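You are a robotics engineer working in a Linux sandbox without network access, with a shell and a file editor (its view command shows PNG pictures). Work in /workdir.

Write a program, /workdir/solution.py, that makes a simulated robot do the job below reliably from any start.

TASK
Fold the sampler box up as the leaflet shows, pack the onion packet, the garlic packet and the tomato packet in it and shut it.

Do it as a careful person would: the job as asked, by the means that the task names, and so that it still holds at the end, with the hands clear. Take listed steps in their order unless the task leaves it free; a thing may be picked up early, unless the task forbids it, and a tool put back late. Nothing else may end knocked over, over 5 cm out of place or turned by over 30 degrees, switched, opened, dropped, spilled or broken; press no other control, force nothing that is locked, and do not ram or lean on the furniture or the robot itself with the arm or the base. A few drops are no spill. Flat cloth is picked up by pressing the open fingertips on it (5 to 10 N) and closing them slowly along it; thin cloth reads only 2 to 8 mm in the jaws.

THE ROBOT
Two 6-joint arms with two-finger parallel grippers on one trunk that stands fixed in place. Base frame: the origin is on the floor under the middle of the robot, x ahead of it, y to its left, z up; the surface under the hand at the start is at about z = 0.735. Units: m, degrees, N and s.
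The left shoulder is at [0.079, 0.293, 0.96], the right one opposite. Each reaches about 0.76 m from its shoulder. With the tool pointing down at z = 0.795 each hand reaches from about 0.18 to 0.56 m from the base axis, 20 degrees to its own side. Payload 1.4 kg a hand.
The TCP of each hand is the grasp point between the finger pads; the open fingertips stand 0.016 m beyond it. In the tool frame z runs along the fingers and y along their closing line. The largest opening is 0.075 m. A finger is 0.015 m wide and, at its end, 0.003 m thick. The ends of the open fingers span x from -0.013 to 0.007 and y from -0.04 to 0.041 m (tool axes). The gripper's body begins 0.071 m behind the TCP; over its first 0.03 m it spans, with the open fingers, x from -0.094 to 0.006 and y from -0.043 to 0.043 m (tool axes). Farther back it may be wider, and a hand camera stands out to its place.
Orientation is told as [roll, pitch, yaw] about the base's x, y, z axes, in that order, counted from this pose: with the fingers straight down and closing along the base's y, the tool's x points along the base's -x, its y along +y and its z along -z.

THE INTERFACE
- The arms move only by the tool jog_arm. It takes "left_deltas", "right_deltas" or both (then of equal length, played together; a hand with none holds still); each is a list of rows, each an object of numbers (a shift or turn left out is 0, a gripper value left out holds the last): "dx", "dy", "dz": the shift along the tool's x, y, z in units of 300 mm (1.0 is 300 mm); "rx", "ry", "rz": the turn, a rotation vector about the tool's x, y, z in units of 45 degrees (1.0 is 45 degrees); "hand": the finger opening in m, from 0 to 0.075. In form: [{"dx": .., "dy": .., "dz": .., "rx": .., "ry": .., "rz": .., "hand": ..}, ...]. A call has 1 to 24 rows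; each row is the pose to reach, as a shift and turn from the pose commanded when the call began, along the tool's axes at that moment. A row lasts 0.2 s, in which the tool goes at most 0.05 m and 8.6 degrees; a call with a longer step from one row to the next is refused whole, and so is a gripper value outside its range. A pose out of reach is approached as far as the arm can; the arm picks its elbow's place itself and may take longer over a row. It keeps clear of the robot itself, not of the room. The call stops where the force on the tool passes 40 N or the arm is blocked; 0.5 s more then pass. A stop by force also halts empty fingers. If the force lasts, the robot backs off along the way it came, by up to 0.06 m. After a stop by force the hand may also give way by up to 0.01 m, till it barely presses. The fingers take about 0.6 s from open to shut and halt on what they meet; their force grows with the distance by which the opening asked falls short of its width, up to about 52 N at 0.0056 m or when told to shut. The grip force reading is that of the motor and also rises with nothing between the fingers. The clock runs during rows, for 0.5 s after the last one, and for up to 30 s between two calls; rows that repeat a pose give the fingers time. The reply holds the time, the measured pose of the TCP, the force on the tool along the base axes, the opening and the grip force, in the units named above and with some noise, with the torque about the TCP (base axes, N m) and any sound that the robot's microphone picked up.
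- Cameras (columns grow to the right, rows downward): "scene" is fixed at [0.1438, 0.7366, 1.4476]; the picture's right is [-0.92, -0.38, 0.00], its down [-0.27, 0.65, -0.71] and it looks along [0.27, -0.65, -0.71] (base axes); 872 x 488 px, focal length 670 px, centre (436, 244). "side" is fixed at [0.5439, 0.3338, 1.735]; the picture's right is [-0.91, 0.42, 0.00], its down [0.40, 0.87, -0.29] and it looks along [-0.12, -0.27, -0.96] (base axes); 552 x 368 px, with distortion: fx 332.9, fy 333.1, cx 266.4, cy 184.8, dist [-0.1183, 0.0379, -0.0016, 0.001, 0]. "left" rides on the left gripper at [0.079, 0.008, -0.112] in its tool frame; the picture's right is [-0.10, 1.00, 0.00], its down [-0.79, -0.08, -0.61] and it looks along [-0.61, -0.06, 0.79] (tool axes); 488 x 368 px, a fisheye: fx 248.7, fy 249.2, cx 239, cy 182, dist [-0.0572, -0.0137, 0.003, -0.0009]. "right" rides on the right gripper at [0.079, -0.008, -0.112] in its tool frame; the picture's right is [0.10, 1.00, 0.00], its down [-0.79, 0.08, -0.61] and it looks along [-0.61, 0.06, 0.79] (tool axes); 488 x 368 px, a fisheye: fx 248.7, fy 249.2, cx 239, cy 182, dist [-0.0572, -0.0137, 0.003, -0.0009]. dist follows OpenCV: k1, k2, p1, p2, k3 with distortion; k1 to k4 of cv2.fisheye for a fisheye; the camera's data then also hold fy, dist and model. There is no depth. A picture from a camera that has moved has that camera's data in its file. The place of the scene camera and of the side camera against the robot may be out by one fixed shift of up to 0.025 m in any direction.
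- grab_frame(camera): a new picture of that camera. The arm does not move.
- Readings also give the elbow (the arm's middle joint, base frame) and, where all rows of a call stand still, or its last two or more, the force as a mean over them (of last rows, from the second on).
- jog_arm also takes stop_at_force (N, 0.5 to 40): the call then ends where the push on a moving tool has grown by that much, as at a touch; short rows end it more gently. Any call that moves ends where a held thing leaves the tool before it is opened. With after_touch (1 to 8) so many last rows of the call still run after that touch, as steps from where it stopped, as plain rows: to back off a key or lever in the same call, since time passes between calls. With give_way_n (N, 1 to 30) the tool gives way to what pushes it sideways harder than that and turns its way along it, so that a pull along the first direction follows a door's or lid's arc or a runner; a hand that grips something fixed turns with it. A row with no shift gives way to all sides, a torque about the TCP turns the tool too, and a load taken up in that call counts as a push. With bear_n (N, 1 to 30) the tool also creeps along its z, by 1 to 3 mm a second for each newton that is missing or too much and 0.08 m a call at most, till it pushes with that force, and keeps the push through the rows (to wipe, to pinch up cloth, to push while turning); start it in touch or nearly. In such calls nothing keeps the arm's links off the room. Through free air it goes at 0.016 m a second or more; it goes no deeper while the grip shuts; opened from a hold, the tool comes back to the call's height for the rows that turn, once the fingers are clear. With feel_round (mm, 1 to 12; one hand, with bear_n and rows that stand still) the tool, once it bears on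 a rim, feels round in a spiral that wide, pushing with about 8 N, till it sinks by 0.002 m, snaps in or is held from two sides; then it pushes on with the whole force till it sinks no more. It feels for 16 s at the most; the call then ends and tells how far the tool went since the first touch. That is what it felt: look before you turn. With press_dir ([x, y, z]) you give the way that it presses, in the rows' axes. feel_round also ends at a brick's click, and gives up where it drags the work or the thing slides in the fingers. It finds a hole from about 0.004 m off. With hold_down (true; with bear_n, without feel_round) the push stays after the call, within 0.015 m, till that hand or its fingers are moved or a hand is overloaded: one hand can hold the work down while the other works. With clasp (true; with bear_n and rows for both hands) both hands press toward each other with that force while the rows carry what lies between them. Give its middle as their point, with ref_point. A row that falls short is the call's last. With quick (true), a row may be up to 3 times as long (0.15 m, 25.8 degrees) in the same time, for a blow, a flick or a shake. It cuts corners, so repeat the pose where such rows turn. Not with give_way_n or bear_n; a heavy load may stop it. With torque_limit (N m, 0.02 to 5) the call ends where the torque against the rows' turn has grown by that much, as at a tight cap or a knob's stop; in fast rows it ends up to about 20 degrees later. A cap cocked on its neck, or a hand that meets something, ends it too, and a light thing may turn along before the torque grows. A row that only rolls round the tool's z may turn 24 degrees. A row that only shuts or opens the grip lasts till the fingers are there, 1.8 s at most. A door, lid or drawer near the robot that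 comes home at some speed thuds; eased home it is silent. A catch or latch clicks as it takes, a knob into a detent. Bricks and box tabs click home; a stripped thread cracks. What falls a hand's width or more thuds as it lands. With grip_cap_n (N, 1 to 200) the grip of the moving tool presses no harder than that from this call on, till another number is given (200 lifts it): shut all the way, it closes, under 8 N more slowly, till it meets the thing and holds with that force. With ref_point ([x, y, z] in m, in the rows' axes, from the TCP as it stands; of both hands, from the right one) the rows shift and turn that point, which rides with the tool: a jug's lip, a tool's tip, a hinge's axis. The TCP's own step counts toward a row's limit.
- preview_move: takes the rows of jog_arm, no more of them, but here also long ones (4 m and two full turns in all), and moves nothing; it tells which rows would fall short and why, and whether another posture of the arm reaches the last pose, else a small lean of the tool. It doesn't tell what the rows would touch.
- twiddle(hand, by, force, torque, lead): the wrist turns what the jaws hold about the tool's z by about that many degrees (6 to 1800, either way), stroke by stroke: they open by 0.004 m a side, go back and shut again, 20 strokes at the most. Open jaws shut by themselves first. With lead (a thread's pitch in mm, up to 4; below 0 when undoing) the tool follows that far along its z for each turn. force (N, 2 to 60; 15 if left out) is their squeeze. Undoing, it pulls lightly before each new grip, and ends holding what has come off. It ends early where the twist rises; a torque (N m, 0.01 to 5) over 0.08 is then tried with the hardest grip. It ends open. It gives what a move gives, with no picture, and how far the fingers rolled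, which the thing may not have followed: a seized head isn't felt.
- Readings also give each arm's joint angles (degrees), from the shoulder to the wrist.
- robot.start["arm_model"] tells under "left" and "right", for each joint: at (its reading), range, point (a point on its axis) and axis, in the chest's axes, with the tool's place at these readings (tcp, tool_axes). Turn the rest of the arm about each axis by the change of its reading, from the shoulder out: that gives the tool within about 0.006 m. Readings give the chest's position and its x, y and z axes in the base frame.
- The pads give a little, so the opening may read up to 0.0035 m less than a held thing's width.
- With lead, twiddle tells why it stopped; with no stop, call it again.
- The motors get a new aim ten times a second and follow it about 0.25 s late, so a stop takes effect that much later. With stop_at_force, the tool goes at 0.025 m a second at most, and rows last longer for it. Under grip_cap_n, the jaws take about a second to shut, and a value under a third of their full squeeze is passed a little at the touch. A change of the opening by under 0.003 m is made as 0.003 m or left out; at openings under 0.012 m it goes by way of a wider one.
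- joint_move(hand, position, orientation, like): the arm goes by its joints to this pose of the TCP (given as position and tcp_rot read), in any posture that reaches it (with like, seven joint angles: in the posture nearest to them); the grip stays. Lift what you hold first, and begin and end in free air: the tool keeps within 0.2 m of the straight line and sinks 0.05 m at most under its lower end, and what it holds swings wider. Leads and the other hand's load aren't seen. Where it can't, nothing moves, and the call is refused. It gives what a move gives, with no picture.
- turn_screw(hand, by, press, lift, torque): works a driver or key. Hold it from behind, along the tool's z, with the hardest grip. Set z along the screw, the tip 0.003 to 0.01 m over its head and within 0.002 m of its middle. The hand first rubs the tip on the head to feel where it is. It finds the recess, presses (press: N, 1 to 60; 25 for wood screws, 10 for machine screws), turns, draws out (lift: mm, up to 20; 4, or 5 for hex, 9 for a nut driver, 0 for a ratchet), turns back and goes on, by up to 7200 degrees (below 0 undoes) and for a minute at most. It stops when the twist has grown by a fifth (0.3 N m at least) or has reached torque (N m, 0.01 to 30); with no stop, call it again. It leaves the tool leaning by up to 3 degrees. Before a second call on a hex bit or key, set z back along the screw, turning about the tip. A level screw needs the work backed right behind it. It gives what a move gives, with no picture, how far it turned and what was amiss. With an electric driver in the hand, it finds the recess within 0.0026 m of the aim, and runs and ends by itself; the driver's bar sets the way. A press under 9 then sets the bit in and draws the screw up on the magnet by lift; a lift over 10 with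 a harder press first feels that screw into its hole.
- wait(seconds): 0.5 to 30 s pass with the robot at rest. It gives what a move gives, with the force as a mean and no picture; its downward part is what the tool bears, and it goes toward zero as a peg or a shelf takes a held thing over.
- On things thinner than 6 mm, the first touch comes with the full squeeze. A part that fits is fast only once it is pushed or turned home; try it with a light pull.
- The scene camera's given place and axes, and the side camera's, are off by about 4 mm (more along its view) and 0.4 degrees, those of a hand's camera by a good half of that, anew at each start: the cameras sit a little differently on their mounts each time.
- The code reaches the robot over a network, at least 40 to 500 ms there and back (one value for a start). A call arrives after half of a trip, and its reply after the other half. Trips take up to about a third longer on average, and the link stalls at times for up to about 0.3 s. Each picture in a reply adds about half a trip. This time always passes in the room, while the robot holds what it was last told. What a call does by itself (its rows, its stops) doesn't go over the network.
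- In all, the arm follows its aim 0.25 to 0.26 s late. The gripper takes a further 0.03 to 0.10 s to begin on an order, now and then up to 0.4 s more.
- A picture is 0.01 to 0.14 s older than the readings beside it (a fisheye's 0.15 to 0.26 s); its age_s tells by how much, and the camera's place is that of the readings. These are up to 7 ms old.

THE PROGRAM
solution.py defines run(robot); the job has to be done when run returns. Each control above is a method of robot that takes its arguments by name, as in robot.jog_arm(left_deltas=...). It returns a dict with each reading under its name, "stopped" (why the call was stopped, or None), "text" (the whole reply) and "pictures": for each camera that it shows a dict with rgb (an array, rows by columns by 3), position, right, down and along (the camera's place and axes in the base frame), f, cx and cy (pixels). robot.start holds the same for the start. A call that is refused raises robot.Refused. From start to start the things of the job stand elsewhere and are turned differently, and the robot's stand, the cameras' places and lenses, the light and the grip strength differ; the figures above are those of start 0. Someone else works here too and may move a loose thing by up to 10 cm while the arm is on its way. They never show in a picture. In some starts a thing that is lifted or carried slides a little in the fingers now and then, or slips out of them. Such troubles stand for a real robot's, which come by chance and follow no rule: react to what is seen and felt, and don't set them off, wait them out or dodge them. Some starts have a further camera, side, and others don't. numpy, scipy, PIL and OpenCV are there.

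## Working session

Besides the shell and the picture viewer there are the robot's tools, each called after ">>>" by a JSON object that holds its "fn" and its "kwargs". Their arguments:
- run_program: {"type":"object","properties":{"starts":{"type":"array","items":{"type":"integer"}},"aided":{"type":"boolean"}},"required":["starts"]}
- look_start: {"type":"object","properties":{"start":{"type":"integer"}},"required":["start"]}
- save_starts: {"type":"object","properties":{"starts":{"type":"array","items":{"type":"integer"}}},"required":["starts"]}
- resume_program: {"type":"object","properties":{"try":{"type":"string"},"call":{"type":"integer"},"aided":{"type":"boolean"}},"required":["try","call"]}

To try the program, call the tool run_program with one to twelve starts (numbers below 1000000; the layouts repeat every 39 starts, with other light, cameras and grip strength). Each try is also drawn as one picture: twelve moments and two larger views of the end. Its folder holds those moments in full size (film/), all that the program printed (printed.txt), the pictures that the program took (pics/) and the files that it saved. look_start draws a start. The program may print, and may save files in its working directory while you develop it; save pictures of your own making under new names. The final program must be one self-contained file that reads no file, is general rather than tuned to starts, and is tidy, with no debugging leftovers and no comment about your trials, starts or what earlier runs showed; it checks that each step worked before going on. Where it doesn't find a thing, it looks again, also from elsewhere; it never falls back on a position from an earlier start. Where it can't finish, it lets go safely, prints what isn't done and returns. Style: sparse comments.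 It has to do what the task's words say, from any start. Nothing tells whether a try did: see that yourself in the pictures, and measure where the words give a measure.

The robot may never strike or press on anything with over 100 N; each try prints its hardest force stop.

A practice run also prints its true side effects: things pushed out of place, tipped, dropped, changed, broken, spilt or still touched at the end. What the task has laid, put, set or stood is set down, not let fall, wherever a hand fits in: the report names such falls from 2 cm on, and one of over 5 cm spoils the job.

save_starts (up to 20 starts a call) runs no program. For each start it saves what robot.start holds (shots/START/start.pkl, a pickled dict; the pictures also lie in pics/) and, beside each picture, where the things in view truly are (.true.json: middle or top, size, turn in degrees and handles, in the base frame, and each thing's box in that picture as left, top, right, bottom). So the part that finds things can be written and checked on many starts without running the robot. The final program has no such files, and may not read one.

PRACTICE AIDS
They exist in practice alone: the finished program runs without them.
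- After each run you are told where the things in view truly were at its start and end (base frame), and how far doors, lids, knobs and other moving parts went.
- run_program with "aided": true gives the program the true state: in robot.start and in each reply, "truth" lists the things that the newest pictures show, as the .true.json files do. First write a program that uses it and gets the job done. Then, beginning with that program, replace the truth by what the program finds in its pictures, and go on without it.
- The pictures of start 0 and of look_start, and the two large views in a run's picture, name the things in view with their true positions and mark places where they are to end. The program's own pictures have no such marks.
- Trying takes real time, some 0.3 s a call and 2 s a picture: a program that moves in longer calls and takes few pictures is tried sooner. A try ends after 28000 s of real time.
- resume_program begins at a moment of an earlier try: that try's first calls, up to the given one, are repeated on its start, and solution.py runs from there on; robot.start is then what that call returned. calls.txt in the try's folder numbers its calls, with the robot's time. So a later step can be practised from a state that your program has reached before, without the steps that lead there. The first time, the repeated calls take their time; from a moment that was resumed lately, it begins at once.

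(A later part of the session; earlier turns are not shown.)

```bash
cd /workdir/dev; ls; ls ../runs | tail -20; wc -l *.py; for k in 0 4; do echo == $k; cut -c1-200 ../runs/064_start$k/log.txt | head -120; done
```

```text
a_core.py
b_box.py
c_reach.py
c_table.py
d1.txt
d2.txt
d_moves.py
devlib.py
dry.py
e_plan.py
f_crew.py
g_job.py
last.sh
lay.py
lays.pkl
lays.py
m0.py
mk.sh
mont.py
off.py
off2.py
old
s11_a.py
s11_back.py
s11_bears.py
s11_click.py
s11_ears.py
s11_flap.py
s11_inner.py
s11_lift.py
s11_pack.py
s11_roll.py
s11_sides.py
s11_survey.py
s11_wings.py
s4_sides.py
s4_survey.py
sv.pkl
sv.py
t10.py
t11.py
t12.py
t13.py
t14.py
t15.py
t16.py
t17.py
t18.py
t5.py
t7.py
t8.py
t9.py
tl.py
x3.py
x4.py
x5.py
x6.py
x7.py
x8.py
x9.py
x_roll.py
061_start11
062_start11
063_start0
063_start10
063_start12
063_start14
063_start2
063_start22
063_start26
063_start28
063_start3
063_start37
063_start5
063_start7
064_start0
064_start14
064_start2
064_start26
064_start28
064_start4
   420 a_core.py
   294 b_box.py
    99 c_reach.py
    96 c_table.py
   264 d_moves.py
    98 devlib.py
    42 dry.py
   254 e_plan.py
   252 f_crew.py
   123 g_job.py
    18 lay.py
    13 lays.py
     2 m0.py
     7 mont.py
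    27 off.py
     7 off2.py
     1 s11_a.py
     1 s11_back.py
     1 s11_bears.py
     1 s11_click.py
     1 s11_ears.py
     1 s11_flap.py
     1 s11_inner.py
     1 s11_lift.py
     1 s11_pack.py
     1 s11_roll.py
     1 s11_sides.py
     1 s11_survey.py
     1 s11_wings.py
     1 s4_sides.py
     1 s4_survey.py
    17 sv.py
    10 t10.py
     6 t11.py
    17 t12.py
    16 t13.py
    15 t14.py
    16 t15.py
     4 t16.py
     9 t17.py
    13 t18.py
     9 t5.py
    13 t7.py
     9 t8.py
    23 t9.py
    12 tl.py
     6 x3.py
    25 x4.py
     6 x5.py
    23 x6.py
    15 x7.py
    38 x8.py
     9 x9.py
    22 x_roll.py
  2364 total
== 0
  seen onion 300,11,5 true 296,12,5 111 0
  seen garlic 268,92,5 true 260,93,5 114 0
  seen tomato 231,172,5 true 223,173,5 117 0
mark 0 t 52.8
> right side left z -4,-21,-98 x 1,-98,21 hold None err -11,2,0 t 57.2 cpu 0.2
  = RS5/6 | off:  | 284,187,-93 err -10,4,-1 tilt 0 cpu 0.9
> right side left z -4,0,-100 x 0,-100,0 hold None err -10,4,0 t 81.4 cpu 0.2
  = RS28/28 | off:  | 284,195,-93 err -10,2,-1 tilt 0 cpu 0.9
> right side left z -4,-21,-98 x 1,-98,21 hold None err -11,3,0 t 101.1 cpu 0.2
  = RS78/79 | off:  | 284,194,-93 err -11,5,-1 tilt 0 cpu 0.8
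> right side left z 23,-21,-95 x -5,-98,20 hold None err -11,2,0 t 128.7 cpu 0.2
  = RS85/86 | off: RB0/-7 RF0/-7 | 286,197,-93 err -12,3,0 tilt 0 cpu 0.6
> left side left z 4,0,-100 x 0,-100,0 hold None err -14,5,0 t 152.6 cpu 0.2
  = LS13/14 | off:  | 286,197,-94 err -13,4,0 tilt 0 cpu 0.8
> left side left z 4,0,-100 x 0,-100,0 hold None err -14,3,0 t 177.2 cpu 0.2
  = LS32/33 | off:  | 285,193,-94 err -13,4,0 tilt 0 cpu 0.8
> left side left z 4,0,-100 x 0,-100,0 hold None err -14,5,0 t 201.1 cpu 0.2
  = LS79/79 | off:  | 285,195,-94 err -13,5,0 tilt 0 cpu 0.7
> left side left z -24,0,-97 x 0,-100,0 hold None err -12,5,0 t 231.5 cpu 0.2
  = LS84/85 | off:  | 286,196,-94 err -14,5,0 tilt 0 cpu 0.6
mark 1 t 253.7
> left side left z 7,0,-100 x 0,-100,0 hold None err -14,4,0 t 268.9 cpu 0.2
  =  | off:  | 392,341,-179 err -13,7,0 tilt 0 cpu 0.5
  slid 9 380,350,-180 -> 379,348,-179
> right front ear left z -6,-17,-98 x -13,98,-16 hold 60,215,2 err -14,12,0 t 297.9 cpu 0.2
  = RS85/85 RF1/68 | off:  | 393,341,-179 err -14,6,0 tilt 0 cpu 0.8
> right back ear left z -7,17,-98 x -14,-98,-16 hold 0,215,2 err -10,6,0 t 340.9 cpu 0.2
  = RS86/86 RB69/68 | off:  | 393,341,-179 err -12,5,0 tilt 0 cpu 0.9
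> left front ear left z 11,-17,-98 x -2,-98,17 hold 60,215,2 err -16,11,0 t 378.9 cpu 0.2
! stopped in row 8 (left hand): the held thing left the tool; the commanded pose is now the measured one LS83 RS86? LB-5? RB68 LF89 RF68
  = LS81/80 LF54/54 | off:  | 390,342,-178 err -12,5,-1 tilt 0 cpu 0.8
> left front ear left z 0,0,-100 x 0,100,0 hold 60,215,2 err -14,9,0 t 433.9 cpu 0.2
  = LS79/78 LF69/70 | off:  | 390,342,-178 err -13,5,0 tilt 0 cpu 0.7
> left side left z -7,0,-100 x 0,-100,0 hold None err -12,7,-1 t 461.3 cpu 0.2
  =  | off:  | 392,168,-90 err -12,5,0 tilt 0 cpu 0.5
  slid 9 380,170,-90 -> 380,173,-90
> left back ear left z 19,17,-97 x 3,-98,-17 hold 60,-140,6 err -11,9,0 t 489.0 cpu 0.2
  = LS84/84 LB70/70 | off:  | 391,169,-90 err -11,6,0 tilt 0 cpu 0.8
mark 2 t 518.5
> left side left z 7,0,-100 x 0,-100,0 hold None err -12,7,0 t 524.6 cpu 0.2
  =  | off:  | 393,163,-73 err -13,4,0 tilt 0 cpu 0.5
  slid 9 380,170,-72 -> 380,167,-73
> inner wall left z 0,4,-100 x -100,0,0 hold None err -13,6,1 t 550.1 cpu 0.4
  = T3/4 | off:  | 392,163,-72 err -13,4,0 tilt 0 cpu 0.9
> inner wall left z 0,4,-100 x -100,0,0 hold None err -14,6,0 t 576.5 cpu 0.4
  = T5/5 | off:  | 391,163,-72 err -13,3,0 tilt 0 cpu 0.8
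> inner wall left z 0,4,-100 x -100,0,0 hold None err -13,3,0 t 595.4 cpu 0.2
! stopped in row 15 (left hand): the held thing left the tool; the commanded pose is now the measured one LS85 RS85 LB69 RB68 LF69 RF68 T17
  = T15/17 | off:  | 395,165,-72 err -12,2,0 tilt 0 cpu 0.9
> inner wall left z 0,4,-100 x -100,0,0 hold None err -13,5,0 t 623.9 cpu 0.3
! stopped in row 15 (left hand): the held thing left the tool; the commanded pose is now the measured one LS85 RS85 LB69 RB68 LF69 RF67 T52 I12
  = T21/24 | off:  | 402,168,-72 err -11,4,0 tilt 0 cpu 0.8
> inner wall left z 21,4,-98 x -98,1,-21 hold None err -12,4,0 t 654.5 cpu 0.2
  = T37/31 | off: I0/8 | 418,175,-70 err -11,5,0 tilt 0 cpu 0.8
> inner wall left z 21,1,-98 x -98,0,-21 hold None err -11,6,0 t 694.9 cpu 0.2
  = T63/62 | off:  | 417,175,-70 err -9,4,0 tilt 0 cpu 0.8
> inner wall right z -42,29,-86 x 91,14,-40 hold -45,12,2 err -11,5,0 t 723.0 cpu 0.2
  = LS76/75 RS75/74 F39/41 T26/32 | off: I8/-2 | 417,176,-70 err -10,6,0 tilt 0 cpu 1.4
> left side left z 7,0,-100 x 0,-100,0 hold None err -10,7,0 t 756.1 cpu 0.2
  =  | off: LS76/84 LF69/79 | 360,163,-37 err -12,1,0 tilt 0 cpu 0.5
  slid 9 345,170,-36 -> 348,164,-37
> inner wall right z -26,33,-91 x 97,9,-24 hold -30,40,3 err -10,5,0 t 781.7 cpu 0.2
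! right hand out of reach, approached as far as the arm can: row 4 (row 4: the arm would meet the robot's body; short by 0 LS84 RS74 LB68 RB67 LF79 RF68 F37 T32 I-2
  = LS84/84 RS75/74 F37/37 T29/36 I7/-1 | off:  | 362,171,-37 err -12,5,0 tilt 0 cpu 1.9
> left side left z -7,0,-100 x 0,100,0 hold None err -10,9,0 t 818.9 cpu 0.2
  =  | off: RS75/85 RF68/78 | 357,165,-1 err -12,3,0 tilt 0 cpu 0.5
  slid 9 345,170,0 -> 345,168,-1
> inner wall right z 26,33,-91 x -97,9,-24 hold -30,40,3 err -13,2,0 t 843.9 cpu 0.3
  =  | off:  | 357,165,-1 err -12,3,0 tilt 0 cpu 0.6
> inner wall left z 0,0,-100 x 0,100,0 hold None err -11,6,0 t 882.9 cpu 0.2
   jaw 0.0/0.0 e -1,1,2 F -2,0,8 x 0,0,0 lag 18 T81 I98 heard: click, click
  =  | off: T80/90 I100/89 | 357,166,-1 err -11,3,0 tilt 0 cpu 0.6
mark 3 t 897.9
> right back ear left z 0,0,-100 x -71,71,0 hold -60,-35,4 err -12,9,0 t 902.7 cpu 0.2
  = RS91/90 RB87/87 | off:  | 357,165,-1 err -13,3,0 tilt 0 cpu 0.8
> left side left z 1,0,-100 x 0,100,0 hold None err -10,8,0 t 926.2 cpu 0.2
  =  | off:  | 359,169,-17 err -12,4,0 tilt 0 cpu 0.5
  slid 9 345,170,-18 -> 347,173,-17
> left back ear left z 0,0,-100 x 0,-100,0 hold 60,-35,4 err -10,8,0 t 951.1 cpu 0.2
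  = LS89/90 LB89/90 | off:  | 359,169,-17 err -11,3,0 tilt 0 cpu 0.9
mark 4 t 971.6
> lid flap left z 0,-4,-100 x -100,0,0 hold None err -14,10,0 t 978.0 cpu 0.2
  = P11/14 | off:  | 358,165,-17 err -13,6,0 tilt 0 cpu 0.8
> lid flap left z 0,-4,-100 x -100,0,0 hold None err -14,8,0 t 1001.9 cpu 0.2
  = P45/63 | off:  | 359,166,-17 err -12,1,0 tilt 0 cpu 0.9
> left lid wing left z 4,0,-100 x 0,-100,0 hold None err -13,9,0 t 1029.7 cpu 0.2
  = LW16/16 | off:  | 357,167,-17 err -14,5,0 tilt 0 cpu 0.9
> left lid wing left z 4,21,-98 x 1,-98,-21 hold None err -14,9,0 t 1054.9 cpu 0.2
  = LW38/37 | off:  | 366,160,-20 err -13,6,0 tilt 0 cpu 0.7
> left lid wing left z 2,21,-98 x 0,-98,-21 hold None err -13,8,0 t 1085.3 cpu 0.2
  = LW92/92 | off:  | 365,161,-20 err -13,2,0 tilt 0 cpu 0.7
> right lid wing left z -4,0,-100 x 0,-100,0 hold None err -10,7,-1 t 1114.8 cpu 0.2
  = RW13/11 | off:  | 367,166,-22 err -11,5,0 tilt 0 cpu 0.7
> right lid wing left z -4,0,-100 x 0,-100,0 hold None err -9,9,0 t 1136.9 cpu 0.2
  = RW31/29 | off: P63/54 | 360,179,-23 err -11,6,0 tilt 0 cpu 0.7
> right lid wing left z -4,0,-100 x 0,-100,0 hold None err -12,9,0 t 1164.3 cpu 0.2
  = RW95/94 | off:  | 368,181,-24 err -12,7,0 tilt 0 cpu 0.7
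mark 5 t 1187.0
> left lid wing left z 9,9,-99 x 1,-100,-9 hold -20,-15,4 err -9,10,0 t 1192.6 cpu 0.2
  = B17/17 L0/-0 | off:  | 369,181,-24 err -12,7,0 tilt 0 cpu 1.1
> left side left z 1,0,-100 x 0,100,0 hold None err -9,6,0 t 1232.3 cpu 0.2
  =  | off:  | 326,123,-18 err -9,6,0 tilt 0 cpu 0.6
  slid 9 310,125,-18 -> 317,129,-18
> lid left z 0,-9,-100 x 0,-100,9 hold 20,-15,6 err -12,8,0 t 1257.7 cpu 0.2
  = B14/9 L-8/-3 | off:  | 327,120,-16 err -11,9,-1 tilt 0 cpu 1.3
> left lid wing left z 9,19,-98 x -1,98,19 hold -55,-15,4 err -10,16,-1 t 1293.2 cpu 0.3
  = B23/24 L-1/-1 | off:  | 327,120,-17 err -11,3,0 tilt 0 cpu 1.1
> lid left z 0,-9,-100 x 0,-100,9 hold 20,-15,6 err -10,4,1 t 1330.4 cpu 0.2
  = B14/12 L-3/-3 | off:  | 327,118,-16 err -11,7,0 tilt 0 cpu 1.0
> left lid wing left z 9,28,-95 x -1,96,28 hold -55,-15,4 err -11,10,0 t 1364.6 cpu 0.2
  = B24/27 L3/-1 | off:  | 327,117,-16 err -10,2,0 tilt 0 cpu 1.1
> lid left z 0,-9,-100 x 0,-100,9 hold 20,-15,6 err -12,2,0 t 1403.2 cpu 0.2
  = B38/40 L3/0 | off: P54/62 | 328,117,-16 err -15,-3,0 tilt 0 cpu 1.0
mark 6 t 1429.3
  seen onion -23,-291,5 true -25,-293,5 49 0
> left side left z 1,0,-100 x 0,100,0 hold None err -8,1,0 t 1440.5 cpu 0.2
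  =  | off:  | 392,129,35 err -11,3,0 tilt 0 cpu 0.5
  slid 9 380,125,36 -> 381,132,35
> floor right z 0,24,-97 x 0,97,24 hold None err -13,5,0 t 1479.7 cpu 0.2
  seen onion -56,4,5 true -55,9,2 0 0
== 4
  seen onion 288,42,5 true 282,48,5 68 0
  seen garlic 321,123,5 true 312,130,5 71 0
  seen tomato 351,208,5 true 340,214,5 74 0
mark 0 t 54.7
> left side left z 4,0,-100 x 0,-100,0 hold None err 4,0,0 t 58.6 cpu 0.2
  = LS13/14 | off:  | 376,166,-103 err 4,0,0 tilt 0 cpu 0.8
> left side left z 4,0,-100 x 0,-100,0 hold None err 4,-1,0 t 84.5 cpu 0.2
! stopped in row 15 (left hand): the held thing left the tool; the commanded pose is now the measured one LS64
  = LS34/36 | off:  | 374,153,-103 err 4,-1,0 tilt 0 cpu 0.8
> left side left z 4,0,-100 x 0,-100,0 hold None err 4,-1,0 t 115.7 cpu 0.2
  = LS79/80 | off:  | 375,154,-103 err 3,1,0 tilt 0 cpu 0.8
> left side left z -24,0,-97 x 0,-100,0 hold None err 4,0,0 t 148.1 cpu 0.2
  = LS84/86 | off: LB0/-6 LF0/-6 | 375,154,-103 err 3,0,0 tilt 0 cpu 0.6
> right side left z -4,0,-100 x 0,-100,0 hold None err 4,-2,0 t 176.7 cpu 0.2
  = RS10/13 | off:  | 378,157,-102 err 3,0,-1 tilt 0 cpu 0.8
> right side left z -4,0,-100 x 0,-100,0 hold None err 6,1,0 t 201.0 cpu 0.2
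! stopped in row 15 (left hand): the held thing left the tool; the commanded pose is now the measured one LS85 RS58 LB-6 LF-6?
  = RS35/34 | off:  | 382,169,-103 err 3,-2,0 tilt 0 cpu 0.8
> right side left z -4,0,-100 x 0,-100,0 hold None err 5,-1,0 t 230.2 cpu 0.2
  = RS81/80 | off:  | 382,168,-103 err 4,3,0 tilt 0 cpu 0.7
mark 1 t 255.7
> left back ear left z 8,17,-98 x 13,-98,-16 hold 60,-95,4 err 5,0,0 t 262.9 cpu 0.2
  = LS85/85 LB47/47 | off:  | 382,169,-103 err 4,1,0 tilt 0 cpu 0.9
> left back ear left z 0,0,-100 x 100,0,0 hold 60,-140,4 err 6,-1,0 t 299.3 cpu 0.3
  = LS87/86 LB80/80 | off:  | 382,170,-103 err 4,0,0 tilt 0 cpu 0.8
> left side left z -7,0,-100 x 0,-100,0 hold None err 4,-1,0 t 331.9 cpu 0.2
  =  | off:  | 445,214,-161 err 3,0,0 tilt 0 cpu 0.4
  slid 9 450,215,-162 -> 448,214,-161
> right front ear left z -14,34,-93 x 5,94,34 hold 60,215,4 err 5,1,0 t 360.6 cpu 0.2
  = RS80/79 RF69/69 | off:  | 446,214,-162 err 4,0,0 tilt 0 cpu 0.8
> left front ear left z 9,34,-94 x -8,-93,-35 hold 60,215,4 err 5,1,1 t 398.5 cpu 0.3
  = LS84/82 LF69/69 | off:  | 446,214,-162 err 4,-1,0 tilt 0 cpu 0.9
> right back ear left z -17,17,-97 x -3,-98,-17 hold 60,215,3 err 5,-1,0 t 435.9 cpu 0.2
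  = RS81/81 RB69/69 | off:  | 446,214,-162 err 4,-1,0 tilt 0 cpu 1.0
mark 2 t 468.8
> inner wall left z -21,4,-98 x 98,1,-21 hold None err 6,1,0 t 475.0 cpu 0.2
  = T5/6 | off:  | 446,215,-162 err 3,-1,0 tilt 0 cpu 0.8
> inner wall left z -21,4,-98 x 98,1,-21 hold None err 5,0,0 t 500.7 cpu 0.2
  = T17/17 | off:  | 446,214,-162 err 4,0,0 tilt 0 cpu 0.8
> inner wall left z -21,4,-98 x 98,1,-21 hold None err 5,1,0 t 525.3 cpu 0.2
  = T25/26 | off:  | 448,207,-162 err 4,-1,0 tilt 0 cpu 0.8
> inner wall left z -21,4,-98 x 98,1,-21 hold None err 5,1,0 t 550.2 cpu 0.2
  = T67/64 | off:  | 447,209,-162 err 4,0,0 tilt 0 cpu 0.9
> left side left z -7,0,-100 x 0,-100,0 hold None err 5,1,0 t 583.6 cpu 0.2
  =  | off:  | 381,129,-108 err 3,1,0 tilt 0 cpu 0.5
  slid 9 380,125,-108 -> 384,130,-108
> inner wall left z 42,31,-85 x 91,-14,40 hold 45,12,4 err 4,3,0 t 614.1 cpu 0.3
  = LS78/74 RS78/72 F44/47 T40/36 | off:  | 382,129,-109 err 11,0,1 tilt 0 cpu 1.4
> left side left z 7,0,-100 x 0,-100,0 hold None err 6,3,0 t 653.3 cpu 0.2
  =  | off: LS78/84 LF69/81 | 406,126,-55 err 4,-6,1 tilt 0 cpu 0.5
  slid 9 415,125,-54 -> 410,120,-54
> inner wall right z -26,33,-91 x 97,9,-24 hold 0,40,3 err 1,0,0 t 681.6 cpu 0.2
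  =  | off:  | 406,126,-55 err 3,0,0 tilt 0 cpu 0.6
> inner wall left z 0,0,-100 x 0,-100,0 hold None err 4,-2,0 t 721.6 cpu 0.2
   jaw 0.0/0.0 e -2,1,-4 F -2,-1,27 x 0,0,0 lag 63 T89 I90 heard: click, click
  =  | off: T80/89 I100/90 | 406,126,-55 err 2,-3,0 tilt 0 cpu 0.5
mark 3 t 737.0
> left back ear left z 0,0,-100 x 0,-100,0 hold 60,-35,4 err 6,-1,0 t 743.0 cpu 0.2
  = LS88/90 LB89/90 | off:  | 406,126,-55 err 3,-1,0 tilt 0 cpu 0.8
> left side left z 3,0,-100 x 0,-100,0 hold None err 5,-1,0 t 768.8 cpu 0.2
  =  | off:  | 376,127,-36 err 3,-3,-1 tilt 0 cpu 0.6
  slid 9 380,125,-36 -> 379,124,-37
> right back ear left z 0,0,-100 x 0,-100,0 hold -60,-35,4 err 6,0,0 t 797.3 cpu 0.3
  = RS90/89 RB87/92 | off:  | 376,127,-37 err 4,0,0 tilt 0 cpu 0.9
mark 4 t 816.4
! no clear way for the arms LS90 RS89 LB90 RB92 LF90? RF90 F89 T89 I90
 1699, in attempt
    self.recover()
    ~~~~~~~~~~~~^^
  File "solution.py", line 1887, in recover
    print('!',str(getattr(crew,'snag',''))[:120],astr(tangles()));_recover(crew)
                                                                  ~~~~~~~~^^^^^^
  File "solution.py", line 1654, in recover
    self.rig.jump(h, shifted(arm.tool, 0.01 * EZ))
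    ~~~~~~~~~~~~~^^^^^^^^^^^^^^^^^^^^^^^^^^^^^^^^^
  File "solution.py", line 256, in jump
    self.take(self.robot.joint_move(hand=hand, position=cmd[:3, 3].tolist(), orientation=angles.tolist()))
              ~~~~~~~~~~~~~~~~~~~~~^^^^^^^^^^^^^^^^^^^^^^^^^^^^^^^^^^^^^^^^^^^^^^^^^^^^^^^^^^^^^^^^^^^^^^
    return self._answer()
           ~~~~~~~~~~~~^^
Refused: it found no way there; nothing moved
```

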